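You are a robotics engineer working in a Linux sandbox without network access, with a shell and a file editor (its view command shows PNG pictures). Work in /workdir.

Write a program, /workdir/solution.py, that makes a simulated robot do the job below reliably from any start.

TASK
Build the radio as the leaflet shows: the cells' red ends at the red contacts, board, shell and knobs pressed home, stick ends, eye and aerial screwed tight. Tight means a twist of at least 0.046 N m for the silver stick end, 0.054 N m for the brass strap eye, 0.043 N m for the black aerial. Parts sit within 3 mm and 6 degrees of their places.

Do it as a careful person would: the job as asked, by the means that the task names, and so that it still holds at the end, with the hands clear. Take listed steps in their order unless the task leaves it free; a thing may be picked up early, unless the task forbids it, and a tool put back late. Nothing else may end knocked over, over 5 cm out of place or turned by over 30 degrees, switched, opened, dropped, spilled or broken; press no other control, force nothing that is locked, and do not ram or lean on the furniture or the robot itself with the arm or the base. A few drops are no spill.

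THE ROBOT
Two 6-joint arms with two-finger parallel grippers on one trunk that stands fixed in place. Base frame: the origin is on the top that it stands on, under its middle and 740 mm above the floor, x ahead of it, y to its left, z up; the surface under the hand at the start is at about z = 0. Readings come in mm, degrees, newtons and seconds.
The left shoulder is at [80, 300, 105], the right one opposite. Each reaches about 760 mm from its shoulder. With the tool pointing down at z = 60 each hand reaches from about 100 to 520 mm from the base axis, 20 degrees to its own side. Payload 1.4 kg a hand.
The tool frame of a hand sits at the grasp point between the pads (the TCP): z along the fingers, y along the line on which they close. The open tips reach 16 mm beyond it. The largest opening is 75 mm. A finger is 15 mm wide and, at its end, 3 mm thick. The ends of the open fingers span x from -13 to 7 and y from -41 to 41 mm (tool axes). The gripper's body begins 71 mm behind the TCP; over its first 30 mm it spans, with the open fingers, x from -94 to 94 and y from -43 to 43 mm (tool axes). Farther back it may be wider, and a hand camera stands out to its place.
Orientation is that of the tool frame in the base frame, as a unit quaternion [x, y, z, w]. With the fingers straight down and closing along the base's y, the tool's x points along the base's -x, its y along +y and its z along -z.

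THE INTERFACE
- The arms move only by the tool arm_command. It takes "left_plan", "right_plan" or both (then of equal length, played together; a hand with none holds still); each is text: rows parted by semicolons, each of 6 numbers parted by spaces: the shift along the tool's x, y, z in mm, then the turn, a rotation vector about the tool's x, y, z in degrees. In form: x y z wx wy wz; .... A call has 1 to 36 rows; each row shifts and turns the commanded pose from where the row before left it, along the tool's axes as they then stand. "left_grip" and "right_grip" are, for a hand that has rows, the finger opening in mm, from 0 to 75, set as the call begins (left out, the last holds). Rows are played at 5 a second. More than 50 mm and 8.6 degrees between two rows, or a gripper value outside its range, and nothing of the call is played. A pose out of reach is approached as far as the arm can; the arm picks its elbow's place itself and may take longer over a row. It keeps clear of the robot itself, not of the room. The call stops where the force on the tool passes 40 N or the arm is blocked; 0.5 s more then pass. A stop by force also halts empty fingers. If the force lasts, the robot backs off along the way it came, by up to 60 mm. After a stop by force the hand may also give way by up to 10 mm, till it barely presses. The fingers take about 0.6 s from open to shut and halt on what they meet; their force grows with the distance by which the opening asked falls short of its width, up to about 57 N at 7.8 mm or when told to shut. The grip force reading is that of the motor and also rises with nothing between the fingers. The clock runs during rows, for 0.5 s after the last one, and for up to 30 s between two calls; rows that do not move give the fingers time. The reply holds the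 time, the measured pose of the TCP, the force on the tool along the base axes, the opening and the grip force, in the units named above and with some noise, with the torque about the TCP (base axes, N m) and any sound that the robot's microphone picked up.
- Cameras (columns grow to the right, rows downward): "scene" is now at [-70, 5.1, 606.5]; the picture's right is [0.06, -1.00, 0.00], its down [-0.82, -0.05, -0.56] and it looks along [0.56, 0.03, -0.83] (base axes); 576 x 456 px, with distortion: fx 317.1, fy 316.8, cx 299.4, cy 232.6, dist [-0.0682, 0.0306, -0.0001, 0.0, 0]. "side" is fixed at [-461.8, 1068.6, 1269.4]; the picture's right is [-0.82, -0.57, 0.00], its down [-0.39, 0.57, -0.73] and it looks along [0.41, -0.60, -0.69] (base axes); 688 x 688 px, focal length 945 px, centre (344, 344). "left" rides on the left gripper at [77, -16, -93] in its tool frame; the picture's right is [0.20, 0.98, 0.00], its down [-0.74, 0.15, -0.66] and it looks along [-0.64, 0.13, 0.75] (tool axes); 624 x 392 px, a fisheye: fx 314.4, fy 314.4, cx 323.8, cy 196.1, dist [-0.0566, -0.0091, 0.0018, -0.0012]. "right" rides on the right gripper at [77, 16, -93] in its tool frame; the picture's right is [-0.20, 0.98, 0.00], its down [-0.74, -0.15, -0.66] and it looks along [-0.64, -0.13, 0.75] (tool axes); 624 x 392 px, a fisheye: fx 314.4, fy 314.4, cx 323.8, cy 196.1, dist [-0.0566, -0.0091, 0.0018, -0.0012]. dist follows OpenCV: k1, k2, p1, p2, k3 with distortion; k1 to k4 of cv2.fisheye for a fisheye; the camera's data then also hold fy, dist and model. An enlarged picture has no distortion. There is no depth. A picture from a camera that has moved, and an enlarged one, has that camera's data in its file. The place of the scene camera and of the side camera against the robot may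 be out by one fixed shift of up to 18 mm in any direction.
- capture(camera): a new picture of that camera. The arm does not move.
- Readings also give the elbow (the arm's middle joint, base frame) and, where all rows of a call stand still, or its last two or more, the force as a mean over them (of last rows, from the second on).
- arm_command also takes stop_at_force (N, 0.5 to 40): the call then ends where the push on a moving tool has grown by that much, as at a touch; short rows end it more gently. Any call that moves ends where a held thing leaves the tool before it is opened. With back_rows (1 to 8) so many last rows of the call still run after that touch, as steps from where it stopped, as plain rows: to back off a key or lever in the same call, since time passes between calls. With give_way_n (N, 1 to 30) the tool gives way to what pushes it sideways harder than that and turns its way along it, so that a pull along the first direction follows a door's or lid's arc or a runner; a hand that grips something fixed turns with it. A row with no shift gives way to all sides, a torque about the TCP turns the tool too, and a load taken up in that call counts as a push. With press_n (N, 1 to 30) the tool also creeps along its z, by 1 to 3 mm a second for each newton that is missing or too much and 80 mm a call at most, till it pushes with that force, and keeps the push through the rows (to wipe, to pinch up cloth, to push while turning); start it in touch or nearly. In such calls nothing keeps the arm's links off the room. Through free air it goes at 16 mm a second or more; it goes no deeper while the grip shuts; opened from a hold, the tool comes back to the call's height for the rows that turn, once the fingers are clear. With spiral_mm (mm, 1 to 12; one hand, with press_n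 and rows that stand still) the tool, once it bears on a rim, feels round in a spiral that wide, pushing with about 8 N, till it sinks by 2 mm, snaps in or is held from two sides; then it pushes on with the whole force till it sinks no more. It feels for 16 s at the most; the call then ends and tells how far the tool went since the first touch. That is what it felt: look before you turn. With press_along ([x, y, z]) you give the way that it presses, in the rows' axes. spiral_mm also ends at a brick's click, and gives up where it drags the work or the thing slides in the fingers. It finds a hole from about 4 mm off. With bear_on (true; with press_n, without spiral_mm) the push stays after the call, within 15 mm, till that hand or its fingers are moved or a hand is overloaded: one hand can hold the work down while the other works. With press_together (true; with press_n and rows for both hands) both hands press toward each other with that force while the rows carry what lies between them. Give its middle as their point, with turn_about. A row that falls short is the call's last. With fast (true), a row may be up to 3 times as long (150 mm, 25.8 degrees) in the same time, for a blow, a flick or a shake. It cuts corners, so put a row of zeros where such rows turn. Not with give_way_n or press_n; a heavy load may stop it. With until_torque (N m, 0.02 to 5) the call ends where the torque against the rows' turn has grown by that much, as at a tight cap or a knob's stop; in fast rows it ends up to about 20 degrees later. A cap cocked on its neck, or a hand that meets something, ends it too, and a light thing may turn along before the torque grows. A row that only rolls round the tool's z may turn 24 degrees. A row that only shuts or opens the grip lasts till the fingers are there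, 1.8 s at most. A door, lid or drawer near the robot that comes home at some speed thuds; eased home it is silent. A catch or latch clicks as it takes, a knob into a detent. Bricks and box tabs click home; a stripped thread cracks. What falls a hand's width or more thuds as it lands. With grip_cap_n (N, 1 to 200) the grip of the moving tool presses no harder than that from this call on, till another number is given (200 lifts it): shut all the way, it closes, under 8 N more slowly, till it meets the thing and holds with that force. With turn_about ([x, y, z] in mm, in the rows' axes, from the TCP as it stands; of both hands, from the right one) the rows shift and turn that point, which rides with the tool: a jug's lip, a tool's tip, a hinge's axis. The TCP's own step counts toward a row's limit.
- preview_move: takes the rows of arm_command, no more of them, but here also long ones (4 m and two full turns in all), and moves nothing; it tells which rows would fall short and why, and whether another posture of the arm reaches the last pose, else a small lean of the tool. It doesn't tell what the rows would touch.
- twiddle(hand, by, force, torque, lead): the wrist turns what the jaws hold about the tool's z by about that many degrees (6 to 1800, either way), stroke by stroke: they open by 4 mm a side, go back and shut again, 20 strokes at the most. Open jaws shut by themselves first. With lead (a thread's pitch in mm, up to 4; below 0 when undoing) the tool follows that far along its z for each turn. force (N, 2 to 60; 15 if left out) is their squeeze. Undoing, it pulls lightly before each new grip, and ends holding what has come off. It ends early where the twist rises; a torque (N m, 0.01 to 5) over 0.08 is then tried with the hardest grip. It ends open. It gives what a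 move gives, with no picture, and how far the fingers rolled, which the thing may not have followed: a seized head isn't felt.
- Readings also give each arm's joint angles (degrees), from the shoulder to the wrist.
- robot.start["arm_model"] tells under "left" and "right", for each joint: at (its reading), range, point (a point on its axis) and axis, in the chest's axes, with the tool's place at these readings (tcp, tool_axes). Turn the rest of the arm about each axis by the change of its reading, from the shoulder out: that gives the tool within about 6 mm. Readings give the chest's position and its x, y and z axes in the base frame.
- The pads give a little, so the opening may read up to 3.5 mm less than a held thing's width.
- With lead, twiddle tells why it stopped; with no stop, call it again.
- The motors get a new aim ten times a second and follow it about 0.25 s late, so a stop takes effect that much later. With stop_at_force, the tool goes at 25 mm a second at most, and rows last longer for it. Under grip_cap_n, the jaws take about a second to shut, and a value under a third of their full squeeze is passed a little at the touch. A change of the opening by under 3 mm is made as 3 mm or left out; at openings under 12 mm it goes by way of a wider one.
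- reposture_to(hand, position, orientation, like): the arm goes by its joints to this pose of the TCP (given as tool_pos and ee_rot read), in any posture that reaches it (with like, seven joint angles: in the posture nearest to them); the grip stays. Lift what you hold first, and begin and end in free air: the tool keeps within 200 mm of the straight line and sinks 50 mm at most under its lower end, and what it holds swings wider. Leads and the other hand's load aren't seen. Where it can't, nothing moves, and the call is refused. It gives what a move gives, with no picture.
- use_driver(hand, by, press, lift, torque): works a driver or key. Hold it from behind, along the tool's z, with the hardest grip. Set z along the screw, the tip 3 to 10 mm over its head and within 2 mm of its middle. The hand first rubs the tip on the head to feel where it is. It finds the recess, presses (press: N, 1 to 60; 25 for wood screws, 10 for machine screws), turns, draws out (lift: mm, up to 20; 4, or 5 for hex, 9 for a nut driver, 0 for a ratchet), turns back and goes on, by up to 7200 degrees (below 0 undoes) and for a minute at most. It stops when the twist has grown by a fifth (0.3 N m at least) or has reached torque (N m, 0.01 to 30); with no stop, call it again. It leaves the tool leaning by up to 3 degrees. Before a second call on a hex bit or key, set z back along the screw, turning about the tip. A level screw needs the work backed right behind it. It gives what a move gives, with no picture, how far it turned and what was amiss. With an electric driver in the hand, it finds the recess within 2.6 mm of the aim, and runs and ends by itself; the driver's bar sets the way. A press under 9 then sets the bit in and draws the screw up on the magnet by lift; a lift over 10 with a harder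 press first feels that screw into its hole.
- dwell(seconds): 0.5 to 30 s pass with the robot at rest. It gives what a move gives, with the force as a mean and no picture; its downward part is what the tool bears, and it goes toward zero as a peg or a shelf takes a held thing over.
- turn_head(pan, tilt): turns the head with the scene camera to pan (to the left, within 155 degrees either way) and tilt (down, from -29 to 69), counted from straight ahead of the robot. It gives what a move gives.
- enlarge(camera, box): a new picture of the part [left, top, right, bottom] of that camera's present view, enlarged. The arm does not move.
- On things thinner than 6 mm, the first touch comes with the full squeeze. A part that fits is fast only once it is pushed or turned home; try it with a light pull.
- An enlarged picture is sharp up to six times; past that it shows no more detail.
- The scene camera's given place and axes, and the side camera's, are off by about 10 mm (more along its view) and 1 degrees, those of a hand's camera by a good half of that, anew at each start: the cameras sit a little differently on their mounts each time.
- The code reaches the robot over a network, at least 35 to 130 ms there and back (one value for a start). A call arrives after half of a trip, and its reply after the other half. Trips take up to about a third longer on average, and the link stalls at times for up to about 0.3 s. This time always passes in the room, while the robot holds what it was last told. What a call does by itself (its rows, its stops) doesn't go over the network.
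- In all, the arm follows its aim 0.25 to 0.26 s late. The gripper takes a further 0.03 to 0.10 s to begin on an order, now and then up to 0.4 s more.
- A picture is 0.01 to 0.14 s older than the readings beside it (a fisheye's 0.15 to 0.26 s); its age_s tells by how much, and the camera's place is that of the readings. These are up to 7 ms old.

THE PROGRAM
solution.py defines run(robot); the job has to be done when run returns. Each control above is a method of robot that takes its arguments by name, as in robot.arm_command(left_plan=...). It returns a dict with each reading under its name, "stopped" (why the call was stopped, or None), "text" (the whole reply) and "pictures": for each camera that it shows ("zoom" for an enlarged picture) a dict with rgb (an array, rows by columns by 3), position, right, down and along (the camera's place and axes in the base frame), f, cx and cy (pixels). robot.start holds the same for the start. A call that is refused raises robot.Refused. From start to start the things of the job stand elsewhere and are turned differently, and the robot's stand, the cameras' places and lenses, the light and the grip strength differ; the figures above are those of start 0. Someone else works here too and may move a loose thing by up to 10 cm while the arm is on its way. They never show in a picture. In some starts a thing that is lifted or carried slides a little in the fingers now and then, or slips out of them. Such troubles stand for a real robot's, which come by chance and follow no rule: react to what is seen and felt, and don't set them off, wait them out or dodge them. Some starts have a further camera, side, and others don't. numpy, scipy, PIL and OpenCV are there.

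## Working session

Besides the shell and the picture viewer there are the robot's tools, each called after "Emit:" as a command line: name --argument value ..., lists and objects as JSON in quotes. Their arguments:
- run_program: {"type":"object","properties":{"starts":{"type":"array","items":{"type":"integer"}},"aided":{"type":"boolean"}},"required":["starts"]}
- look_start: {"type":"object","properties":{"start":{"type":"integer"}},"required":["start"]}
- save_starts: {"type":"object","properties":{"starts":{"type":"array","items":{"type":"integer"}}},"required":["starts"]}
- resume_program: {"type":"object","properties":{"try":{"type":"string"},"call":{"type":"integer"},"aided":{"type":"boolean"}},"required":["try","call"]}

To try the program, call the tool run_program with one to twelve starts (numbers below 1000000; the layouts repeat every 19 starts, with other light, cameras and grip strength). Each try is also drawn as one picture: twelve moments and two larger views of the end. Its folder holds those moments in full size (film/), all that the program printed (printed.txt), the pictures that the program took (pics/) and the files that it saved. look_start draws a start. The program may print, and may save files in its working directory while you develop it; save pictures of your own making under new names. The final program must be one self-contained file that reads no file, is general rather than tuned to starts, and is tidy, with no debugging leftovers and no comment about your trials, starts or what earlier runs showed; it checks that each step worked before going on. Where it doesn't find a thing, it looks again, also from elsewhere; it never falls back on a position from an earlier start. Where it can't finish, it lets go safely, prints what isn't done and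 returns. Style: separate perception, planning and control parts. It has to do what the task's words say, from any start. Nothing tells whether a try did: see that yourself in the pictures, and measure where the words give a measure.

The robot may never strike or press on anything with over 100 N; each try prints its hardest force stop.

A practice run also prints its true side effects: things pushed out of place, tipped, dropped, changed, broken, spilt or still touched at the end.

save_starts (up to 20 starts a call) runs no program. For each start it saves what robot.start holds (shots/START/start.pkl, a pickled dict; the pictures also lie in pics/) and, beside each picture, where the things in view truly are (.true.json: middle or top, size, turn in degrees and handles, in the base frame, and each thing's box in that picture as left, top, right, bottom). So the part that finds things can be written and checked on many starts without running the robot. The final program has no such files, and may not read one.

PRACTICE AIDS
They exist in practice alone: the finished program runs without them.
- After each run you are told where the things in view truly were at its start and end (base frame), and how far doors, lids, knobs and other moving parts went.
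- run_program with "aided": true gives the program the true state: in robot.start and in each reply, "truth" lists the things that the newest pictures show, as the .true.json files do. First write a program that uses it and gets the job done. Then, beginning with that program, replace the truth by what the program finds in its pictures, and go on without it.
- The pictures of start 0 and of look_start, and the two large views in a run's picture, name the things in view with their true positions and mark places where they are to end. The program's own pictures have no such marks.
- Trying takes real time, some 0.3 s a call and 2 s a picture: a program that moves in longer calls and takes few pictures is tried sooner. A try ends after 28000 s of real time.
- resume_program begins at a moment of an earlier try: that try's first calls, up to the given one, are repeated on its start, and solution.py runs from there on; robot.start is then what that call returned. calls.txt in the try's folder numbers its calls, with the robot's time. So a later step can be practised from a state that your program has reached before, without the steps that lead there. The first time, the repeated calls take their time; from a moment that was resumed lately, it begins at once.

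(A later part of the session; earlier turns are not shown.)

```bash
cd /workdir; cat src/a_geometry.py src/b_shape.py src/c_parts.py
```

```text
"""Builds the kit radio with two arms.

Parts of this file:
  geometry    poses and rotations
  shapes      what the kit's parts and the fingers look like
  perception  cameras, fitting shapes to pictures, finding parts
  arms        kinematics and the correction of the readings by sight
  planning    grasps, views, free places and paths
  control     moves and the skills made of them
  job         the leaflet's steps

Lengths are in mm, angles in degrees, forces in N. Poses are 4 x 4 matrices.
"""
import functools
import itertools
from dataclasses import dataclass, replace

import cv2
import numpy as np
from scipy.spatial import ConvexHull
from scipy.spatial.transform import Rotation


class Setback(Exception):
    """A step went otherwise than planned."""


# ======================================================================
# Geometry
# ======================================================================

X, Y, Z = np.eye(3)
DOWN = np.diag([-1.0, 1.0, -1.0])  # fingers straight down, hand camera toward the robot
UPWARD = np.outer(np.eye(4)[2], np.eye(4)[3])  # added to poses, it lifts them by a millimetre


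def rot_x(angle):
    c, s = np.cos(np.radians(angle)), np.sin(np.radians(angle))
    return np.array([[1, 0, 0], [0, c, -s], [0, s, c]])


def rot_y(angle):
    c, s = np.cos(np.radians(angle)), np.sin(np.radians(angle))
    return np.array([[c, 0, s], [0, 1, 0], [-s, 0, c]])


def rot_z(angle):
    c, s = np.cos(np.radians(angle)), np.sin(np.radians(angle))
    return np.array([[c, -s, 0], [s, c, 0], [0, 0, 1]])


def turn(vector):
    """Rotation matrix of a rotation vector."""
    return cv2.Rodrigues(np.radians(np.asarray(vector, float)))[0]


def turn_vector(R):
    return Rotation.from_matrix(R).as_rotvec(degrees=True)


def pose(position=(0, 0, 0), R=None):
    T = np.eye(4)
    T[:3, 3] = position
    if R is not None:
        T[:3, :3] = R
    return T


def inverse(T):
    return pose(-T[:3, :3].T @ T[:3, 3], T[:3, :3].T)


def apply(T, points):
    return np.asarray(points, float) @ T[:3, :3].T + T[:3, 3]


def shifted(T, shift):
    return pose(T[:3, 3] + shift, T[:3, :3])


def step_between(A, B):
    """Shift and turn, along A's own axes, that lead from pose A to pose B."""
    D = inverse(A) @ B
    return np.r_[D[:3, 3], turn_vector(D[:3, :3])]


def stepped(T, step):
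    return T @ pose(step[:3], turn(step[3:]))


def norm(vectors):
    return np.linalg.norm(vectors, axis=-1)


def unit(vectors):
    vectors = np.asarray(vectors, float)
    return vectors / (norm(vectors)[..., None] + 1e-12)


def angle_between(a, b):
    return np.degrees(np.arccos(np.clip(unit(a) @ unit(b), -1, 1)))


def turn_onto(a, b):
    """Smallest rotation that takes direction a to direction b."""
    axis = np.cross(a, b)
    if norm(axis) < 1e-9:
        axis = np.cross(a, X if abs(unit(a)[0]) < 0.9 else Y)
    return turn(unit(axis) * angle_between(a, b))


def heading(vector):
    return np.degrees(np.arctan2(vector[1], vector[0]))


# ======================================================================
# Shapes
# ======================================================================

def circle(count, start=0, end=360):
    """Level unit vectors, evenly spread between two headings."""
    a = np.radians(start + (end - start) * (np.arange(count) + 0.5) / count)
    return np.c_[np.cos(a), np.sin(a), 0 * a]


class Shape:
    """A rigid thing as a camera sees it: edges, painted spots, and convex solids that hide them."""

    SKIN = 0.25  # solids hide only what lies deeper than this behind their surface

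    def __init__(self, spacing=1.0):
        self.spacing = spacing
        self.edges = np.zeros((0, 6))    # point, tangent
        self.rounds = np.zeros((0, 8))   # slices of round bodies: centre, axis, radius, taper
        self.spots = np.zeros((0, 6))    # point, normal
        self.paints = np.zeros(0, str)   # the colour of each spot
        self.solids = []                 # corner points of each convex solid
        self._planes = None

    def _fractions(self, length):
        count = max(1, round(length / self.spacing))
        return (np.arange(count)[:, None] + 0.5) / count

    def line(self, a, b):
        a, b = np.array(a, float), np.array(b, float)
        points = a + self._fractions(norm(b - a)) * (b - a)
        self.edges = np.vstack([self.edges, np.c_[points, 0 * points + unit(b - a)]])
        return self

    def arc(self, centre, radius, start=0, end=360):
        radial = circle(max(round((end - start) / 36), round(np.radians(end - start) * radius / self.spacing)), start, end)
        self.edges = np.vstack([self.edges, np.c_[centre + radius * radial, np.cross(Z, radial)]])
        return self

    def rectangle(self, centre, size, radius=0):
        """A level outline, with round corners if a radius is given."""
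        half = np.r_[size, 0] / 2
        for k, signs in enumerate([(1, 1, 0), (-1, 1, 0), (-1, -1, 0), (1, -1, 0)]):
            inner = centre + (half - radius) * signs
            following = centre + (half - radius) * [-signs[1], signs[0], 0]
            out = rot_z(90 * k) @ Y * radius
            self.line(inner + out, following + out)
            if radius:
                self.arc(inner, radius, 90 * k, 90 * k + 90)
        return self

    def paint(self, colour, points, normal=Z):
        if colour:
            points = np.atleast_2d(points).astype(float)
            self.spots = np.vstack([self.spots, np.c_[points, 0 * points + normal]])
            self.paints = np.r_[self.paints, [colour] * len(points)]
        return self

    def solid(self, corners):
        self.solids.append(np.array(corners, float))
        self._planes = None
        return self

    def block(self, xy, size, low, high):
        """An upright box that hides what lies behind it, without edges of its own."""
        return self.solid([(xy[0] + i * size[0] / 2, xy[1] + j * size[1] / 2, z)
                           for i in (-1, 1) for j in (-1, 1) for z in (low, high)])

    def box(self, xy, size, low, high, colour=None, top=True):
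        """An upright box; its top stays unpainted if top is false."""
        self.rectangle(np.r_[xy, low], size).rectangle(np.r_[xy, high], size)
        for signs in itertools.product((-0.5, 0.5), repeat=2):
            self.line(np.r_[xy + np.multiply(size, signs), low], np.r_[xy + np.multiply(size, signs), high])
        centre, half = np.r_[xy, (low + high) / 2], np.r_[size, high - low] / 2
        for k, side in itertools.product(range(3), (-1, 1)):
            if top or (k, side) != (2, 1):
                face = np.roll([(side, u, v) for u in (-0.75, 0, 0.75) for v in (-0.75, 0, 0.75)], k, axis=1)
                self.paint(colour, centre + half * face, side * np.eye(3)[k])
        return self.block(xy, size, low, high)

    def lathe(self, xy, profile, rims=(), colour=None):
        """An upright round body from (height, radius) pairs; rims lists the pairs that show as edges."""
        for (z0, r0), (z1, r1) in zip(profile, profile[1:]):
            if z1 <= z0:
                continue
            taper = (r1 - r0) / (z1 - z0)
            for along in self._fractions(np.hypot(z1 - z0, r1 - r0))[:, 0]:
                self.rounds = np.vstack([self.rounds, np.r_[xy, z0 + along * (z1 - z0), Z, r0 + along * (r1 - r0), taper]])
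            self.solid(np.vstack([np.r_[xy, z] + r * circle(16) for z, r in ((z0, r0), (z1, r1))]))
            rings = min(6, round((z1 - z0) / 6)) if min(r0, r1) > 3 else 0
            for along in (np.arange(rings) + 0.5) / max(rings, 1):
                ring = np.r_[xy, z0 + along * (z1 - z0)] + (r0 + along * (r1 - r0)) * circle(10)
                self.paint(colour, ring, unit(circle(10) - taper * Z))
        for k in rims:
            self.arc(np.r_[xy, profile[k][0]], profile[k][1])
        return self

    def hoop(self, centre, radius, wire, colour):
        """A level ring of round wire."""
        radial = circle(round(2 * np.pi * radius / self.spacing))
        slices = np.c_[centre + radius * radial, np.cross(Z, radial), np.tile((wire, 0), (len(radial), 1))]
        self.rounds = np.vstack([self.rounds, slices])
        for a, b in zip(circle(12), np.roll(circle(12), 1, axis=0)):
            self.solid([centre + (radius + u) * d + v * Z for d in (a, b) for u, v, _ in wire * circle(6)])
        for side in (-1, 1):
            self.paint(colour, centre + radius * circle(8) + side * wire * Z, side * Z)
        return self

    def add(self, other, T=np.eye(4)):
        def moved(rows):
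            return np.c_[apply(T, rows[:, :3]), rows[:, 3:6] @ T[:3, :3].T, rows[:, 6:]]
        self.edges = np.vstack([self.edges, moved(other.edges)])
        self.rounds = np.vstack([self.rounds, moved(other.rounds)])
        self.spots = np.vstack([self.spots, moved(other.spots)])
        self.paints = np.r_[self.paints, other.paints]
        for corners in other.solids:
            self.solid(apply(T, corners))
        return self

    def corners(self):
        return np.vstack(self.solids)

    def planes(self):
        """The faces of all solids as rows (normal, offset), and the row at which each solid begins."""
        if self._planes is None:
            faces = [hull_faces(corners.round(4).tobytes()) for corners in self.solids]
            self._planes = np.vstack(faces).astype(np.float32), np.cumsum([0] + [len(f) for f in faces[:-1]])
        return self._planes

    def edges_from(self, eye):
        """Edge points and tangents, with the outlines that the round bodies have from this eye."""
        centres, axes, radii, tapers = np.split(self.rounds, [3, 6, 7], axis=1)
        height = ((eye - centres) * axes).sum(axis=1, keepdims=True)
        across = eye - centres - height * axes
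        cosine = (radii + tapers * height) / (norm(across)[:, None] + 1e-9)
        sideways = np.sqrt(np.clip(1 - cosine ** 2, 0, 1)) * np.cross(axes, unit(across))
        rows = [self.edges]
        for out in (cosine * unit(across) + sideways, cosine * unit(across) - sideways):
            rows.append(np.c_[centres + radii * out, unit(axes + tapers * out)][np.abs(cosine[:, 0]) < 1])
        return np.split(np.vstack(rows), 2, axis=1)

    def hides(self, points, eye, skin=SKIN):
        """For each point: does a solid lie between it and the eye?"""
        if not self.solids or not len(points):
            return np.zeros(len(points), bool)
        planes, starts = self.planes()
        at_point = planes[:, :3] @ points.T.astype(np.float32) + planes[:, 3:] + np.float32(skin)
        at_eye = planes[:, :3] @ eye[:, None].astype(np.float32) + planes[:, 3:] + np.float32(skin)
        change = at_point - at_eye
        crossing = at_point / np.where(np.abs(change) < 1e-6, np.float32(1e-6), change)
        enters = change > -1e-6
        first = np.maximum.reduceat(np.where(enters, crossing, 0), starts)
        last = np.minimum.reduceat(np.where(enters, 1, crossing), starts)
        return (np.maximum(first, 0) < np.minimum(last, 1)).any(axis=0)

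    def distance(self, points):
        """A lower bound of each point's distance from the solids, below zero inside them."""
        planes, starts = self.planes()
        return np.maximum.reduceat(planes[:, :3] @ points.T.astype(np.float32) + planes[:, 3:], starts).min(axis=0)


@functools.lru_cache(maxsize=4096)
def hull_faces(corner_bytes):
    return np.unique(ConvexHull(np.frombuffer(corner_bytes).reshape(-1, 3)).equations.round(4), axis=0)


# ======================================================================
# Shapes: the kit and the hand
#
# The radio's frame lies on the mat under the middle of the back shell,
# x to the right and y away from the robot. A part's frame lies in the
# middle of its underside, z up as it is built in.
# ======================================================================

O = (0, 0)
MAT_TOP = 8.0
MAT_CENTRE, MAT_SIZE = (0, 40), (840, 300)
THREAD_LENGTH, THREAD_TURN = 2.6, 1080.0


def jig_shape():
    """The fixed marks of the mat: lettering, the strips round the back shell, pegs, corners and cradles."""
    jig = Shape(3.0).block((4, 150), (72, 12), -1, 0)
    for side in (-1, 1):
        jig.box((side * 93.9, 0), (6, 60), 0, 4.8).box((0, side * 81.8), (70, 6), 0, 4.8)
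    for peg in [(-135, 45), (150, 140), (310, 65), (360, 65)]:
        jig.block(peg, (3.5, 3.5), 0, 7)
    for corner in itertools.product((-0.5, 0.5), repeat=2):
        jig.block(MAT_CENTRE + np.multiply(corner, np.subtract(MAT_SIZE, 6)), (6, 6), -MAT_TOP, 0)
    for cradle in itertools.product((126, 174), (-74, -56, -24, -6)):
        jig.block(cradle, (6, 4), 0, 4)
    return jig


def leaflet_shape(width):
    """The sheet with its panels, leaning back from the middle of its foot; its stand as a stair of blocks."""
    sheet, stand = Shape(3.0).rectangle([0, 148.5, 0], (420, 297)), Shape(3.0)
    for y in (8, 94, 181, 267):
        sheet.line((-202, y, 0), (202, y, 0))
    for x, low in [(-202, 8), (-121, 8), (-40, 94), (40, 8), (121, 94), (202, 8)]:
        sheet.line((x, low, 0), (x, 267, 0))
    for k in range(12):
        stand.block((0, 85 + 6.5 * k), (width, 176 - 13 * k), 0, 21 * (k + 1))
    return Shape(3.0).add(sheet, pose(R=rot_x(58))), stand


def stand_shape():
    """What the robot itself has standing on the table, in the base frame."""
    stand = Shape().lathe(O, [(0, 52), (48, 52)]).solid(np.vstack([48 * Z + 38 * circle(8), (-70, 0, 400) + 25 * circle(8)]))
    for side in (-1, 1):
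        stand.block((60, side * 300), (72, 202), 0, 8).lathe((60, side * 300), [(0, 45), (95, 45)])
    return stand


def back_shape():
    back = Shape(1.5).block(O, (175, 151), 0, 4)
    back.paint('shell', [(x, y, 4) for x in (-65, -45, 45, 65) for y in (-36, -8, 16)])
    back.rectangle([0, 0, 12], (180, 156), 7.3).rectangle([0, 0, 12], (173.9, 149.9), 4.3)
    back.rectangle([0, 0, 0], (180, 156), 7.3)

    def pocket(xy, size):
        inner, wall = np.add(size, 0.87), 2.3
        for height, outline in [(4, inner), (10.8, inner), (4, inner + 2 * wall), (12, inner + 2 * wall)]:
            back.rectangle(np.r_[xy, height], outline)
        for k in range(4):
            a, b = inner / 2 if k % 2 == 0 else inner[::-1] / 2
            section = [(0, 0), (0, 10.8), (wall - 0.3, 12), (wall, 12), (wall, 0)]
            corners = np.array([(a + out, end * (b + wall), z) for out, z in section for end in (-1, 1)])
            back.solid(corners @ rot_z(90 * k).T + np.r_[xy, 0])

    for side in (-1, 1):
        back.block((side * 88.5, 0), (3, 146), 0, 12).block((0, side * 76.5), (170, 3), 0, 12)
        for y in (38, -30):
            back.block((-side * 85.5, side * y), (2.4, 16), 0, 18)
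        back.block((side * 27, 73.5), (12, 2.4), 0, 18)
        pocket((side * 54, 4), (42, 42))
        pocket((side * 73, 56), (16, 20))
        back.lathe((side * 44, 55), [(4, 6.95), (30, 6.95), (30, 4), (38.3, 4), (38.3, 3), (45.8, 3), (47, 2.27)],
                   (0, 1, 3, 6))
        back.lathe((side * 17, 25), [(9, 1.6), (14, 1.6), (15, 0.9)], (2,))
        back.box((side * 42, -60), (48, 8), 4, 5.5)
        for end in (-1, 1):
            back.box((side * 42 + end * 34.33, -60), (2.1, 9.8), 4, 17.8)
            for y in (-70.75, -49.25):
                back.box((side * 42 + end * 22, y), (5.8, 2.3), 4, 15.3)
    pocket((0, 55), (44, 26))
    pocket((0, -33), (54, 20))
    back.block((0, -73.5), (9, 2.4), 0, 18).box((0, 14), (39.9, 29.9), 4, 8.9)
    return back.lathe((0, -11), [(4, 4), (36, 4), (36, 2.5), (43.5, 2.5), (45, 1.5)], (1, 4))


def board_shape():
    board = Shape().rectangle([0, 0, 3], (42, 32), 2.2).rectangle([0, 0, 0], (42, 32), 2.2).block(O, (41.4, 31.4), 0, 3)
    board.box((0, -2.5), (23.8, 16.8), 3, 14, 'silver').rectangle([0, 11, 4], (22.3, 4.1))
    board.paint('black', [(x, 11, 4) for x in (-9, -5.5, -2, 2, 5.5, 9)])
    for side in (-1, 1):
        board.arc([side * 17, 11, 3], 1.95)
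        for y in (-12, -8, -4, 0):
            board.rectangle([side * 17, y, 3], (4.2, 2.2)).paint('brass', (side * 17, y, 3))
        board.paint('green', [(side * x, y, 3) for x, y in [(17, 5), (14, 6), (13, 14), (4, 14.5), (4, -14), (10, -14)]])
    return board.paint('green', [(x, y, 0) for x in (-12, 0, 12) for y in (-10, 0, 10)], -Z)


def cell_shape():
    cell = Shape(1.2).lathe(O, [(-32.5, 8.4), (-31.9, 9.05), (22, 9.05)], (0, 2), 'yellow')
    cell.lathe(O, [(22, 9.05), (30.9, 9.05), (31.5, 8.4)], (2,), 'red')
    return cell.lathe(O, [(31.5, 3.2), (32.5, 3.2)], (1,))


def module_shape():
    module = Shape().box(O, (43.7, 25.7), 0.15, 24.9, 'purple')
    return module.lathe(O, [(24.9, 4.25), (34.9, 4.25), (34.9, 3), (41.5, 3), (43, 2)], (0, 1, 4))


def display_shape():
    display = Shape().box(O, (53.7, 19.7), 0.15, 27.6, 'black', top=False).rectangle([0, 0, 28.3], (44.1, 15.1))
    for x, y, length, width in [(-11.9, 0, 15.1, 9.1), (9.3, 3, 20.4, 3.2), (5.8, -2.9, 13.3, 3.2)]:
        display.rectangle([x, y, 28.3], (length, width))
    display.paint('black', [(x, y, 28.3) for x in (-17, -12, -7) for y in (-2.5, 0, 2.5)])
    return display.paint('screen', [(x, y, 28.3) for x in (14.5, 17, 19.5) for y in (-5, -2.5, 0)])


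def gimbal_shape(colour):
    gimbal = Shape().box(O, (41.7, 41.7), 0.15, 25, colour)
    gimbal.lathe(O, [(25, 14), (29, 12.8), (32.3, 10.3), (35, 6.8), (36.2, 3.5)], (0,), 'black')
    return gimbal.lathe(O, [(36.2, 3.5), (37.4, 3.5), (37.4, 2.05), (45.4, 2.05), (47, 1.05)], (1, 4))


def switch_shape():
    switch = Shape().box(O, (15.7, 19.7), 0.15, 25.1, 'orange')
    return switch.lathe(O, [(25.1, 3.4), (33, 3.4), (33, 1.6), (45.6, 2.35), (48.1, 1.55)], (0, 1, 4))


def front_shape():
    front = Shape(1.5).rectangle([0, 0, 25], (180, 156), 7.4).rectangle([0, 0, 0], (180, 156), 7.4)
    front.rectangle([0, -33, 25], (45.8, 15.8)).arc([0, 55, 25], 5.8).arc([0, -11, 25], 5.1)
    front.paint('black', [(x, -33, 25) for x in (-15, -5, 5, 15)])
    for side in (-1, 1):
        front.arc([side * 54, 4, 25], 15.95).arc([side * 54, 4, 25], 20.8)
        front.arc([side * 73, 56, 25], 4.8).arc([side * 44, 55, 25], 5.3)
        front.paint('black', [side * 54, 4, 25] + 18.4 * circle(4))
        front.paint('white', [(side * x, y, 25) for x in (28, 80) for y in (-68, -45, -18, 32, 70)])
    rounded = [(i * 82.6, j * 70.6, z) + 7.4 * out for i in (-1, 1) for j in (-1, 1) for z in (0, 25) for out in circle(16)]
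    return front.solid(rounded)


def eye_shape():
    eye = Shape(0.8).lathe(O, [(0, 8), (9.9, 8), (11.1, 6.75)], (0, 1, 2), 'brass').arc([0, 0, 0], 2.8)
    return eye.add(Shape(0.8).hoop(np.zeros(3), 6.5, 1.45, 'brass'), pose((0, 0, 17), rot_x(90)))


def knob_shape():
    knob = Shape(0.8).lathe(O, [(0, 8.5), (14.8, 8.55), (16, 7.3)], (0, 1, 2), 'black').arc([0, 0, 0], 3.3)
    return knob.paint('black', 4 * circle(4) + 16 * Z).paint('black', 6 * circle(4), -Z)


def stick_end_shape():
    end = Shape(0.7).lathe(O, [(0, 6.03), (18.7, 6.05), (20, 4.8)], (0, 1, 2), 'silver')
    return end.arc([0, 0, 0], 2.3).paint('silver', 2 * circle(3) + 20 * Z)


def aerial_shape():
    aerial = Shape(1.2).lathe(O, [(0, 7), (11.2, 7)], (0, 1), 'brass')
    return aerial.lathe(O, [(11.2, 6.2), (38.5, 6), (75.7, 4.2), (79, 2.8)], (3,), 'black')


@functools.lru_cache(maxsize=64)
def finger_shape(opening):
    """Both fingers in the tool's frame, as far as the hand's camera sees them."""
    fingers = Shape(1.5)
    for side in (-1, 1):
        def at(x, y, z):
            return x - 0.6, side * (y + opening / 2 + 0.08), z - 1.3
        front = [at(6.5, 0, 16), at(6.75, 0, 0), at(7.3, 2.3, -40)]
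        outer = [at(6.5, 2.77, 16), at(6.9, 7.4, -11.3), at(7.3, 18.9, -40)]
        back = [at(-5.4, 0, 16), at(-27.4, 0.6, -10), at(-44.4, 1.7, -30)]
        for chain in (front, outer, back, [outer[0], front[0], back[0]]):
            for a, b in zip(chain, chain[1:]):
                fingers.line(a, b)
        fingers.solid(front[:2] + outer[:2] + back[:2] + [at(-5.4, 1, 16)])
        fingers.solid(front[1:] + outer[1:] + back[1:] + [at(7.5, 30, -62), at(7.5, 3, -62), at(-80, 3, -62)])
    return fingers


@dataclass(frozen=True)
class Hold:
    """Two opposite faces of a part by which the fingers can take it."""
    centre: tuple   # the point between them, in the part's frame
    closing: tuple  # the direction across them; None for any direction across a round part
    width: float
    depth: float    # how far past the centre the fingertips go, coming from above


@dataclass(eq=False)
class Kind:
    name: str
    shape: Shape
    colour: str       # the colour by which it is found
    symmetry: int     # it looks the same this many times in a turn about its z; 0 if it is round
    rests: list       # the directions of its own frame that can point up when it lies on the table
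    holds: list
    seats: list       # its poses in the radio's frame
    fastening: str    # 'set', 'press' or 'screw'
    entry: float      # height above its seat at which it first can touch its guides
    torque: float = 0.0
    spare: float = 0.0  # it is let go this far above its seat, where the fingers have no room to go on
    crown: tuple = None  # where the fingertips can press it home

    def __post_init__(self):
        self.corners = self.shape.corners()
        self.middle = (self.corners.min(axis=0) + self.corners.max(axis=0)) / 2
        self.radius = norm(self.corners - self.middle).max()
        self.spins = 0 if self.holds[0].closing is None else self.symmetry  # its symmetry to the fingers
        self.depth_error = 0.6 + 22 / self.radius  # of the distance that its size in a picture tells
        self.stop = THREAD_LENGTH if self.fastening == 'screw' else self.spare  # it slides down to this height


def seats(*places, R=None):
    return [pose(place, R) for place in places]


def box_holds(size, height, depth):
    return [Hold((0, 0, height), tuple(axis), width, depth) for axis, width in zip((X, Y), size)]


JIG, BACK, STAND = jig_shape(), back_shape(), stand_shape()
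MAT = Shape(3.0).rectangle(np.r_[MAT_CENTRE, 0], MAT_SIZE).block(MAT_CENTRE, MAT_SIZE, -MAT_TOP, 0).add(JIG)
WALLS = Shape().block((710, 0), (200, 2000), 0, 2000)
LEAFLET, LEAFLET_STAND = leaflet_shape(430)
LEAFLET_PLACE = pose((0, 222, -MAT_TOP))  # it stands no nearer than this
BOARD = Kind('main board', board_shape(), 'silver', 1, [Z, -Z], [Hold((0, -2.5, 9), tuple(X), 24, 4.5)],
             seats((0, 14, 9)), 'press', 6, crown=(0, -2.5, 14))
CELL = Kind('cell', cell_shape(), 'yellow', 0, [X, Z, -Z], [Hold((0, 0, 0), None, 18, 4)],
            seats((-41.8, -60, 14.5), (42.2, -60, 14.5), R=rot_y(90)), 'set', 13, spare=3.5)
MODULE = Kind('radio module', module_shape(), 'purple', 2, [Z, X, Y], box_holds((44, 26), 17, 5),
              seats((0, 55, 4)), 'set', 8)
DISPLAY = Kind('display', display_shape(), 'black', 1, [Z, Y, -Y, -Z, X, -X], box_holds((54, 20), 18, 5),
               seats((0, -33, 4)), 'set', 8)
RED_GIMBAL = Kind('red gimbal', gimbal_shape('red'), 'red', 4, [Z, X], box_holds((42, 42), 17, 5),
                  seats((-54, 4, 4)), 'set', 8)
BLUE_GIMBAL = Kind('blue gimbal', gimbal_shape('blue'), 'blue', 4, [Z, X], box_holds((42, 42), 17, 5),
                   seats((54, 4, 4)), 'set', 8)
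SWITCH = Kind('switch', switch_shape(), 'orange', 2, [Z, X, Y], box_holds((16, 20), 17, 5),
              seats((-73, 56, 4), (73, 56, 4)), 'set', 8)
FRONT = Kind('front shell', front_shape(), 'white', 1, [Z], [Hold((0, -59.25, 21), tuple(Y), 37.5, 3)],
             seats((0, 0, 12)), 'press', 18, spare=4, crown=(0, 15, 25))
EYE = Kind('strap eye', eye_shape(), 'brass', 2, [Z, Y, X, X + Y, X - Y], [Hold((0, 0, 6), None, 16, 3.5)],
           seats((0, -11, 37)), 'screw', 8, 0.054)
KNOB = Kind('knob', knob_shape(), 'black', 0, [Z, X, -Z], [Hold((0, 0, 8), None, 17, 4)],
            seats((-44, 55, 38.3), (44, 55, 38.3)), 'press', 8.7, crown=(0, 0, 16))
STICK_END = Kind('stick end', stick_end_shape(), 'silver', 0, [Z, X, -Z], [Hold((0, 0, 12), None, 12, 6)],
                 seats((-54, 4, 43.3), (54, 4, 43.3)), 'screw', 7.7, 0.046)
AERIAL = Kind('aerial', aerial_shape(), 'black', 0, [Z, X], [Hold((0, 0, 7), None, 14, 4)],
              seats((0, 55, 38.9)), 'screw', 8.1, 0.043)
SEARCH_ORDER = [FRONT, RED_GIMBAL, BLUE_GIMBAL, MODULE, CELL, SWITCH, DISPLAY, KNOB, AERIAL, EYE, BOARD, STICK_END]
LEAFLET_ORDER = [BOARD, CELL, MODULE, DISPLAY, RED_GIMBAL, BLUE_GIMBAL, SWITCH, FRONT, EYE, KNOB, STICK_END, AERIAL]
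```

```bash
cd /workdir; cat src/d_camera.py src/e_fit.py src/f_find.py
```

```text
# ======================================================================
# Perception: cameras
# ======================================================================

class Lens:
    """Projects points of a camera's frame into its plain, distorted picture."""

    def __init__(self, data):
        self.focal = np.array([data['f'], data.get('fy', data['f'])])
        self.centre = np.array([data['cx'], data['cy']])
        self.size = np.array(data['rgb'].shape[1::-1])
        self.fisheye = data.get('model') == 'fisheye'
        self.dist = np.r_[data.get('dist', []), np.zeros(5)]

    def pixels(self, points):
        points = np.atleast_2d(points)
        k = self.dist
        radius = norm(points[:, :2]) + 1e-9
        if self.fisheye:
            t = np.arctan2(radius, points[:, 2])
            bent = t * (1 + k[0] * t ** 2 + k[1] * t ** 4 + k[2] * t ** 6 + k[3] * t ** 8)
        else:
            t = radius / np.maximum(points[:, 2], 1e-6)
            bent = t * (1 + k[0] * t ** 2 + k[1] * t ** 4 + k[4] * t ** 6)
        return self.centre + self.focal * points[:, :2] * (bent / radius)[:, None]


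def camera_pose(data):
    axes = np.array([data['right'], data['down'], data['along']], float).T
    u, _, v = np.linalg.svd(axes)
    return pose(data['position'], u @ v)


class Picture:
    """An enlarged, undistorted picture, with the camera's pose T as well as it is known."""

    def __init__(self, data, T=None, hiders=()):
        self.rgb = np.asarray(data['rgb'])
        self.f = data['f']
        self.centre = np.array([data['cx'], data['cy']], float)
        self.size = np.array(self.rgb.shape[1::-1])
        self.T = camera_pose(data) if T is None else T
        self.hiders = list(hiders)  # the camera's own hand, if it has one
        self.tones = cv2.GaussianBlur(np.log(self.rgb.astype(np.float32) + 12), (0, 0), 0.8)

    @property
    def eye(self):
        return self.T[:3, 3]

    def project(self, points):
        local = apply(inverse(self.T), points)
        return self.centre + self.f * local[..., :2] / np.maximum(local[..., 2:], 1e-6)

    def rays(self, pixels):
        flat = (np.asarray(pixels, float) - self.centre) / self.f
        return np.concatenate([flat, np.ones_like(flat[..., :1])], axis=-1) @ self.T[:3, :3].T

    def at_height(self, pixels, height):
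        rays = self.rays(pixels)
        return self.eye + rays * (height - self.eye[2]) / np.minimum(rays[..., 2:], -1e-3)

    def scale(self, point):
        """Pixels to the mm at this point."""
        return self.f / apply(inverse(self.T), point)[..., 2]

    def contains(self, pixels, margin=0):
        return ((pixels >= margin) & (pixels <= self.size - 1 - margin)).all(axis=-1)

    def sample(self, layer, pixels):
        pixels = np.asarray(pixels, np.float32)
        if not pixels.size:
            return np.zeros(pixels.shape[:-1] + layer.shape[2:])
        grid = pixels.reshape(len(pixels), -1, 2)
        values = cv2.remap(layer, grid, None, cv2.INTER_LINEAR, borderMode=cv2.BORDER_REPLICATE)
        return values.reshape(pixels.shape[:-1] + layer.shape[2:])


# ======================================================================
# Perception: fitting a shape to the edges in pictures
# ======================================================================

EDGE_CONTRAST = 0.035  # change of log colour per pixel at which an edge counts half


@dataclass
class Fit:
    T: np.ndarray            # the shape's pose
    support: float           # share of the visible edge points that lie on an edge of the picture
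    length: float            # mm of edge that were in view
    information: np.ndarray  # inverse covariance of a step along the shape's own axes


def hidden(points, eye, hiders):
    """For each point: does one of the hiders, given as (shape, pose, skin), stand in front of it?"""
    behind = np.zeros(len(points), bool)
    for shape, T, skin in hiders:
        back = inverse(T)
        behind |= shape.hides(apply(back, points), apply(back, eye), skin)
    return behind


class Outline:
    """The edge points of a shape that one picture can show."""

    def __init__(self, picture, shape, T, hiders=(), limit=900):
        eye = apply(inverse(T), picture.eye)
        points, tangents = shape.edges_from(eye)
        world = apply(T, points)
        keep = np.flatnonzero(picture.contains(picture.project(world), 4) & (picture.scale(world) > 0)
                              & (norm(np.cross(tangents, unit(points - eye))) > 0.25))
        stride = len(keep) // (2 * limit) + 1
        keep = keep[::stride]
        keep = keep[~shape.hides(points[keep], eye)]
        keep = keep[~hidden(world[keep], picture.eye, hiders)]
        self.picture, self.chosen, self.points, self.tangents = picture, keep, points[keep], tangents[keep]
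        self.spacing = shape.spacing * stride
        self.pixels = picture.project(world[keep])
        self.scale = picture.scale(world[keep])
        along = unit(picture.project(apply(T, self.points + 0.1 * self.tangents)) - self.pixels)
        self.normals = np.c_[-along[:, 1], along[:, 0]]
        self.found = self.strength = None

    def search(self, reach, count=4):
        """Notes the strongest edges within reach (mm) across each point, as offsets in pixels."""
        scale = np.median(self.scale)
        pitch = max(1.0, reach * scale / 16)
        half = int(np.ceil(reach * scale / pitch)) + 4
        offsets = pitch * np.arange(-half, half + 1)
        along = self.normals @ [[0, -1], [1, 0]]
        sideways = np.linspace(-1, 1, 5) * max(1.5, 0.5 * scale * min(self.spacing, 2.0))
        grid = (self.pixels[:, None, None] + offsets[:, None] * self.normals[:, None, None]
                + sideways[:, None, None] * along[:, None, None])
        profile = self.picture.sample(self.picture.tones, grid).mean(axis=1)
        slope = norm(profile[:, 3:-1] - profile[:, 1:-3] + 0.5 * (profile[:, 4:] - profile[:, :-4])) / 4
        left, middle, right = slope[:, :-2], slope[:, 1:-1], slope[:, 2:]
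        peaks = np.where((middle >= left) & (middle > right), middle, 0)
        best = np.argsort(-peaks, axis=1)[:, :count]
        left, middle, right, peaks = (np.take_along_axis(a, best, 1) for a in (left, middle, right, peaks))
        between = np.clip(0.5 * (left - right) / np.minimum(left - 2 * middle + right, -1e-9), -0.5, 0.5)
        self.found = offsets[best + 3] + pitch * between
        self.strength = peaks ** 2 / (peaks ** 2 + EDGE_CONTRAST ** 2)
        return self

    def misses(self, T):
        """How far (mm) each noted edge lies from its point at pose T, and how a step of T moves the point."""
        to_camera = inverse(self.picture.T) @ T
        local = apply(to_camera, self.points)
        pixels = self.picture.centre + self.picture.f * local[:, :2] / local[:, 2:]
        moved = ((pixels - self.pixels) * self.normals).sum(axis=1)
        pull = np.c_[self.normals, -(self.normals * local[:, :2]).sum(axis=1) / local[:, 2]] @ to_camera[:3, :3]
        return (self.found - moved[:, None]) / self.scale[:, None], np.c_[pull, np.radians(np.cross(self.points, pull))]

    def blur(self, spread):
        """The spread (mm) to allow, which is never finer than the pixels."""
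        return np.hypot(spread, 0.8 / self.scale)

    def votes(self, misses, spread):
        return self.strength * np.exp(-0.5 * (misses / self.blur(spread)[:, None]) ** 2)


def belief(T, shift, tilt, spin=None, axes=np.eye(3)):
    """Information matrix for steps of T, from tolerances along and about the given world axes."""
    shift, turns = np.broadcast_to(shift, 3), np.broadcast_to(tilt, 3).astype(float)
    if spin is not None:
        turns[2] = spin
    local = np.kron(np.eye(2), axes.T @ T[:3, :3])
    return local.T @ np.diag(1.0 / np.r_[shift, turns] ** 2) @ local


def fit_shape(pictures, shape, T, prior, hiders=None, reaches=(4.0, 2.0, 1.0), expected=None):
    """Moves the shape from pose T until its edges lie on those of the pictures.

    The prior (an information matrix) holds it near the expected pose, or else near T.
    hiders gives for each picture the (shape, pose, skin) of what may stand in front.
    """
    expected = T if expected is None else expected
    hiders = hiders or [()] * len(pictures)
    information, outlines = np.zeros((6, 6)), []
    for reach in reaches:
        outlines = [Outline(p, shape, T, h) for p, h in zip(pictures, hiders)]
        outlines = [o.search(reach) for o in outlines if len(o.points) > 5]
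        for spread in reach * np.array([0.5, 0.35, 0.25, 0.17, 0.12, 0.12]):
            information, gradient = np.zeros((6, 6)), -prior @ step_between(expected, T)
            for outline in outlines:
                misses, slopes = outline.misses(T)
                votes = outline.votes(misses, spread)
                votes /= votes.sum(axis=1, keepdims=True) + 0.25
                votes *= (outline.spacing / 5.0 / outline.blur(max(spread / 2, 0.12)) ** 2)[:, None]
                information += (slopes.T * votes.sum(axis=1)) @ slopes
                gradient += slopes.T @ (votes * misses).sum(axis=1)
            T = stepped(T, np.linalg.solve(information + prior, gradient))
    length = sum(o.spacing * len(o.points) for o in outlines)
    agreeing = sum(o.spacing * o.votes(o.misses(T)[0], 0.25).max(axis=1).sum() for o in outlines)
    return Fit(T, agreeing / max(length, 1.0), length, information)


# ======================================================================
# Perception: finding a part in a picture
# ======================================================================

# Each colour as log red/green, log blue/green, the spread of these, and its
# range of log brightness against the mat.
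PAINTS = {
    'red': (1.00, -0.09, 0.28, -1.7, 1.0), 'orange': (0.58, -0.88, 0.22, -1.2, 1.0),
    'yellow': (0.15, -0.95, 0.22, -0.6, 1.5), 'brass': (0.10, -0.76, 0.25, -1.0, 1.2),
    'blue': (-0.66, 0.48, 0.25, -1.1, 1.0), 'purple': (0.50, 0.76, 0.25, -1.5, 1.0),
    'green': (-0.72, -0.38, 0.18, -1.2, 0.0), 'screen': (-0.13, -0.21, 0.18, -0.1, 1.5),
    'black': (-0.04, 0.00, 0.30, -4.0, -0.55), 'silver': (-0.03, -0.02, 0.19, -0.75, 1.5),
    'shell': (-0.04, 0.04, 0.2, -1.6, 0.1), 'white': (0.01, -0.01, 0.15, 0.0, 1.5), 'mat': (-0.37, -0.22, 0.14, -1.0, 1.0)}
EDGE_DIRECTIONS = 8


def hue_likeness(tones, colour):
    red, blue, spread = PAINTS[colour][:3]
    distance = (tones[..., 0] - tones[..., 1] - red) ** 2 + (tones[..., 2] - tones[..., 1] - blue) ** 2
    return np.exp(-0.5 * (distance / spread ** 2) ** 2)


def mat_brightness(tones):
    """The log brightness that the mat has in this light, from the mat or else from the table."""
    tones = tones[::4, ::4].reshape(-1, 3)
    green = hue_likeness(tones, 'mat') > 0.5
    return np.median(tones[green, 1]) if green.mean() > 0.1 else np.percentile(tones[:, 1], 70) - 0.3


def likeness(tones, level, colour):
    """How well, from 0 to 1, these pixels show the colour."""
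    low, high = PAINTS[colour][3:]
    brightness = tones[..., 1] - level
    return hue_likeness(tones, colour) * np.clip(0.5 + 3 * np.minimum(brightness - low, high - brightness), 0, 1)


def structure(tones):
    """The entries xx, yy, xy of the structure tensor of each pixel."""
    gx, gy = cv2.Sobel(tones, cv2.CV_32F, 1, 0) / 8, cv2.Sobel(tones, cv2.CV_32F, 0, 1) / 8
    return (gx * gx).sum(axis=2), (gy * gy).sum(axis=2), (gx * gy).sum(axis=2)


def silhouettes(picture, things, margin):
    """The pixels within a margin of the things, given as (shape, pose), that stand before the camera."""
    mask = np.zeros(picture.rgb.shape[:2], np.uint8)
    for shape, T in things:
        for corners in (apply(T, solid) for solid in shape.solids):
            if (apply(inverse(picture.T), corners)[:, 2] > 20).all():
                cv2.fillConvexPoly(mask, cv2.convexHull(picture.project(corners).astype(np.int32)), 1)
    return cv2.dilate(mask, np.ones((2 * int(margin) + 1,) * 2)) > 0


def colour_patches(picture, kind, known):
    """Pixels and strengths of the patches with corners that have the colours and the size of this kind.

    What the known things cover counts far less.
    """
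    scale = picture.scale(picture.at_height(picture.size / 2, MAT_TOP))
    size = 0.35 * kind.holds[0].width * scale
    fresh = np.where(silhouettes(picture, known, 3 * scale), 0.05, 1).astype(np.float32)
    xx, yy, xy = (cv2.GaussianBlur(fresh * entry / (1 + 20 * np.abs(entry)), (0, 0), size) for entry in structure(picture.tones))
    corners, level = size * (xx + yy - np.hypot(xx - yy, 2 * xy)), mat_brightness(picture.tones)
    coloured = np.mean([cv2.GaussianBlur(fresh * likeness(picture.tones, level, colour), (0, 0), size) ** 0.5
                        for colour in set(kind.shape.paints)], axis=0)
    strength = coloured * corners / (corners + 0.02)
    peaks = (strength == cv2.dilate(strength, np.ones((2 * int(size) + 1,) * 2))) & (strength > 0.01)
    return np.argwhere(peaks)[:, ::-1], strength[peaks]


def visible_spots(picture, shape, T, hiders=()):
    """Pixels, colours and weights of the painted spots that the picture can show."""
    eye = apply(inverse(T), picture.eye)
    points, normals = shape.spots[:, :3], shape.spots[:, 3:]
    pixels = picture.project(apply(T, points))
    keep = np.flatnonzero(((unit(eye - points) * normals).sum(axis=1) > 0.25) & picture.contains(pixels, 2))
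    keep = keep[~shape.hides(points[keep], eye)]
    keep = keep[~hidden(apply(T, points[keep]), picture.eye, hiders)]
    _, group, counts = np.unique(shape.paints[keep], return_inverse=True, return_counts=True)
    weights = counts[group] ** -0.5
    return pixels[keep], shape.paints[keep], weights / max(weights.sum(), 1e-9)


def colour_agreement(picture, shape, T, hiders=()):
    pixels, colours, weights = visible_spots(picture, shape, T, hiders)
    tones, level = picture.sample(picture.tones, pixels), mat_brightness(picture.tones)
    return sum(likeness(tones[colours == c], level, c) @ weights[colours == c] for c in set(colours))


class Matcher:
    """Slides the looks of a shape over a coarse cut-out of a picture."""

    RADIUS = 24  # pixels that the shape's radius takes in the cut-out

    def __init__(self, picture, shape, centre, radius, reach):
        self.picture, self.shape, self.colours = picture, shape, sorted(set(shape.paints))
        scale = picture.scale(centre)
        self.zoom = min(1.0, self.RADIUS / (radius * scale))
        self.reach = int(np.ceil(reach * scale * self.zoom))
        half = int(1.7 * radius * scale * self.zoom) + self.reach
        self.origin = picture.project(centre) - half / self.zoom
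        smooth = cv2.GaussianBlur(picture.tones, (0, 0), 0.4 / self.zoom)
        to_cut = self.zoom * np.c_[np.eye(2), -self.origin]
        tones = cv2.warpAffine(smooth, to_cut, (2 * half + 1,) * 2, borderMode=cv2.BORDER_REPLICATE)
        xx, yy, xy = structure(tones)
        direction, strength = np.arctan2(2 * xy, xx - yy) / 2, (xx + yy) / (xx + yy + 0.05 ** 2)
        layers = [cv2.GaussianBlur(strength * np.cos(direction - np.pi * k / EDGE_DIRECTIONS) ** 8, (0, 0), 0.8)
                  for k in range(EDGE_DIRECTIONS)]
        level = mat_brightness(picture.tones)
        layers += [likeness(tones, level, colour) for colour in self.colours]
        self.windows = np.lib.stride_tricks.sliding_window_view(
            np.array(layers, np.float32), (2 * self.reach + 1,) * 2, axis=(1, 2))

    def _votes(self, layers, pixels):
        cells = np.round((pixels - self.origin) * self.zoom).astype(int) - self.reach
        columns, rows = np.clip(cells, 0, self.windows.shape[1] - 1).T
        return self.windows[layers, rows, columns]

    def slide(self, T, middle, hiders=()):
        """The best score of the shape so turned, and its pose there, at the same height."""
        outline = Outline(self.picture, self.shape, T, hiders, limit=80)
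        if len(outline.points) < 10:
            return 0.0, T
        directions = np.arctan2(outline.normals[:, 1], outline.normals[:, 0]) * EDGE_DIRECTIONS / np.pi
        scores = self._votes(np.round(directions).astype(int) % EDGE_DIRECTIONS, outline.pixels).mean(axis=0)
        pixels, colours, weights = visible_spots(self.picture, self.shape, T, hiders)
        if len(pixels):
            layers = EDGE_DIRECTIONS + np.searchsorted(self.colours, colours)
            scores = scores + 0.4 * np.tensordot(weights, self._votes(layers, pixels), 1)
        row, column = np.unravel_index(scores.argmax(), scores.shape)
        centre = apply(T, middle)
        pixel = self.picture.project(centre) + (np.array([column, row]) - self.reach) / self.zoom
        return scores.max(), shifted(T, self.picture.at_height(pixel, centre[2]) - centre)


def narrowing(reach):
    """Search reaches that halve down to about a millimetre."""
    return np.geomspace(max(reach, 2.0), 1.0, max(2, round(np.log2(reach)) + 1))


def resting_turns(kind, step=8.0):
    """All the ways in which a part of this kind can lie on a level surface."""
    for up in kind.rests:
        period = 360 if abs(up[2]) < 0.5 else 360 / kind.symmetry if kind.symmetry else step
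        for yaw in np.linspace(0, period, round(period / step), endpoint=False):
            yield rot_z(yaw) @ turn_onto(up, Z)


def underside(shape, T):
    """Points along the edges and the lowest lines of a shape at pose T."""
    centres, axes, radii = shape.rounds[:, :3], shape.rounds[:, 3:6], shape.rounds[:, 6:7]
    lowest = centres - radii * unit(T[2, :3] - axes * (axes @ T[2, :3])[:, None])
    return apply(T, np.vstack([shape.edges[:, :3], lowest]))


def same_look(kind, A, B, shift=4.0, angle=20.0):
    """Do two poses of a part come to the same, as far as its symmetry lets one tell?"""
    if norm(apply(A, kind.middle) - apply(B, kind.middle)) > shift:
        return False
    return norm(step_between(A, nearest_twin(kind.symmetry, B, A))[3:]) < angle


def nearest_twin(symmetry, T, like):
    """Among the poses that this symmetry makes the same as T, the one that is turned most like the other."""
    D = T[:3, :3].T @ like[:3, :3]
    spin = np.degrees(np.arctan2(D[1, 0] - D[0, 1], D[0, 0] + D[1, 1]))
    if symmetry:
        spin = round(spin * symmetry / 360) * 360 / symmetry
    return T @ pose(R=rot_z(spin))


@dataclass
class Sighting:
    T: np.ndarray
    score: float         # from 0 to 1, by edges and colours
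    lead: float = 1.0    # by how much it beats the best different reading of the picture


def judge(picture, kind, fit, hiders=()):
    colours = colour_agreement(picture, kind.shape, fit.T, hiders)
    return Sighting(fit.T, fit.support * (0.3 + 0.7 * colours) if fit.length > kind.radius else 0.0)


def along_sight(picture, kind, T, point, expected, tolerances):
    """Slides a fitted part along the line of sight to one of its points, toward where that point is expected."""
    seen, weights = apply(T, point), np.power(tolerances, -2.0)
    ray = unit(seen - picture.eye)
    return shifted(T, ray * (weights * ray @ (expected - seen)) / (weights @ ray ** 2 + kind.depth_error ** -2))


def fit_resting(picture, kind, T, ground, hiders=()):
    """Fits a part that rests on the ground, a height map: level if it can be, else leaning."""
    shape, reaches = kind.shape, narrowing(0.14 * kind.radius)

    def settled(T):
        points = underside(shape, T)
        return shifted(T, -Z * (points[:, 2] - ground.floor(points)).min())

    fit = fit_shape([picture], shape, T, belief(T, (10, 10, 1), 0.7, 15), [hiders], reaches)
    fit = leaning = fit_shape([picture], shape, fit.T, belief(T, (10, 10, 3), 0.7, 15), [hiders], reaches[-1:], T)
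    for tolerance, reach in ((5, reaches), (2, reaches[-2:])):
        expected = settled(leaning.T)
        leaning = fit_shape([picture], shape, leaning.T, belief(expected, (10, 10, tolerance), 10, 15),
                            [hiders], reach, expected)
    uneven = np.ptp(ground.floor(underside(shape, leaning.T)[:, None] + 4 * circle(4))) > 1
    if leaning.support > fit.support + (0.03 if uneven or kind is EYE else 0.08):
        fit = leaning
    sighting = judge(picture, kind, fit, hiders)
    expected = apply(settled(fit.T), kind.middle)
    sighting.T = along_sight(picture, kind, fit.T, kind.middle, expected, (99, 99, 0.5))
    return sighting


def locate(picture, kind, near, reach, ground, hiders=(), tries=5):
    """Looks for a resting part within reach of a point, however it may lie."""
    floor = ground.floor(near[None])[0]
    matcher = Matcher(picture, kind.shape, near, kind.radius, reach + 0.5 * kind.radius)
    matches = []
    for R in resting_turns(kind):
        height = floor - ((kind.corners - kind.middle) @ R[2]).min()
        centre = picture.at_height(picture.project(near), height)
        matches.append(matcher.slide(pose(centre - R @ kind.middle, R), kind.middle, hiders))
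    matches.sort(key=lambda match: -match[0])
    starts = []
    for score, T in matches:
        if len(starts) < tries and score > 0.8 * matches[0][0] and not any(same_look(kind, T, S) for S in starts):
            starts.append(T)
    sightings = []
    for T in starts:
        centre = apply(T, kind.middle)
        lift = ground.floor(centre[None])[0] - floor
        T = shifted(T, picture.at_height(picture.project(centre), centre[2] + lift) - centre)
        sightings.append(fit_resting(picture, kind, T, ground, hiders))
    return best_of(kind, sightings)


def share_in_view(picture, shape, T, hiders):
    return len(Outline(picture, shape, T, hiders).points) / max(len(Outline(picture, shape, T).points), 1)


def best_of(kind, sightings):
    best = max(sightings, key=lambda s: s.score)
    rivals = [s.score for s in sightings if not same_look(kind, s.T, best.T, kind.radius / 2, 35)]
    return Sighting(best.T, best.score, best.score - max(rivals, default=0.0))


def find_radio(picture, guess, reach, yaws, tilt):
    """Fits the back shell to a picture whose camera may be far from where it is thought to be."""
    matcher = Matcher(picture, BACK, guess[:3, 3], 75, reach)
    matches = sorted((matcher.slide(guess @ pose(R=rot_z(yaw)), 8 * Z, picture.hiders) for yaw in yaws), key=lambda m: -m[0])
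    fits = []
    for T, first in itertools.product([matches[0][1], guess, matches[1][1]], (6, 14)):
        fit = fit_shape([picture], BACK, T, belief(T, 20, tilt), [picture.hiders], narrowing(first))
        fits.append(fit_shape([picture], BACK, fit.T, belief(T, 40, 2 * tilt), [picture.hiders], (2, 1, 0.7)))
        if fits[-1].support > 0.68:
            break
    return max(fits, key=lambda fit: fit.support)


def find_leaflet(picture, guess):
    matcher = Matcher(picture, LEAFLET, apply(guess, (0, 80, 125)), 150, 180)
    matches = sorted((matcher.slide(guess @ pose(R=rot_z(yaw)), (0, 80, 125)) for yaw in range(-8, 9, 2)), key=lambda m: -m[0])
    fits = [fit_shape([picture], LEAFLET, T, belief(T, (20, 20, 2), 1, 3), reaches=(14, 7, 4)) for _, T in matches[:3]]
    return max(fits, key=lambda fit: fit.support)


def find_fingers(pictures, openings):
    """Fits the fingers to pictures that are posed in the tool's frame, each with its own opening."""
    prior, first = belief(np.eye(4), 6, 0.6), finger_shape(openings[0])
    starts = [pose(shift) for shift in itertools.product((-7, 0, 7), (-6, 0, 6), (-7, 0, 7))]
    rough = [fit_shape(pictures[:1], first, T, prior, reaches=(4, 2), expected=np.eye(4)) for T in starts]
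    T = max(rough, key=lambda fit: fit.support).T
    return [fit_shape([picture], finger_shape(opening), T, prior, reaches=(2, 1, 0.7), expected=np.eye(4))
            for picture, opening in zip(pictures, openings)]


def fit_held(picture, kind, T, tolerances):
    """Fits a part between the fingers, where it is expected or else where it has slid or swung to.

    The tolerances tell how far the point at which it is held may have moved along the base's axes.
    """
    axes, hiders = picture.tool[:3, :3], [picture.hiders]
    held_at = apply(inverse(T) @ picture.tool, 12 * Z)

    def fitted(start, slide, swing, reaches):
        fit = fit_shape([picture], kind.shape, start, belief(T, (slide, 0.5, slide), (0.5, swing, 0.5), axes=axes),
                        hiders, reaches, T)
        return fit_shape([picture], kind.shape, fit.T, belief(T, slide + 2, (0.5, swing, 0.5), axes=axes),
                         hiders, (1, 0.8), T)

    firm = fitted(T, 0.8, 0.6, (3, 1.5))
    hinge = picture.tool @ pose(12 * Z)
    starts = [shifted(T, -drop * Z) for drop in (0, 5)]
    starts += [hinge @ pose(R=rot_y(swing)) @ inverse(hinge) @ T for swing in (-12, 12)]
    loose = max((fitted(start, 4, 10, (5, 2.5, 1.5)) for start in starts), key=lambda fit: fit.support)
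    sighting = judge(picture, kind, loose if loose.support > firm.support + 0.06 else firm, picture.hiders)
    sighting.T = along_sight(picture, kind, sighting.T, held_at, hinge[:3, 3], tolerances)
    return sighting


def come_to_rest(kind, T, ground):
    """The pose into which a part that is let go at pose T will most likely settle."""
    upward = T[2, :3]
    choices = [Z, -Z, unit(upward * (1, 1, 0))] if not kind.spins else [side * axis for side in (1, -1) for axis in (X, Y, Z)]
    R = turn_onto(T[:3, :3] @ max(choices, key=lambda up: up @ upward), Z) @ T[:3, :3]
    centre = apply(T, kind.middle)
    centre[2] = ground.floor(centre) - ((kind.corners - kind.middle) @ R[2]).min()
    return pose(centre - R @ kind.middle, R)
```

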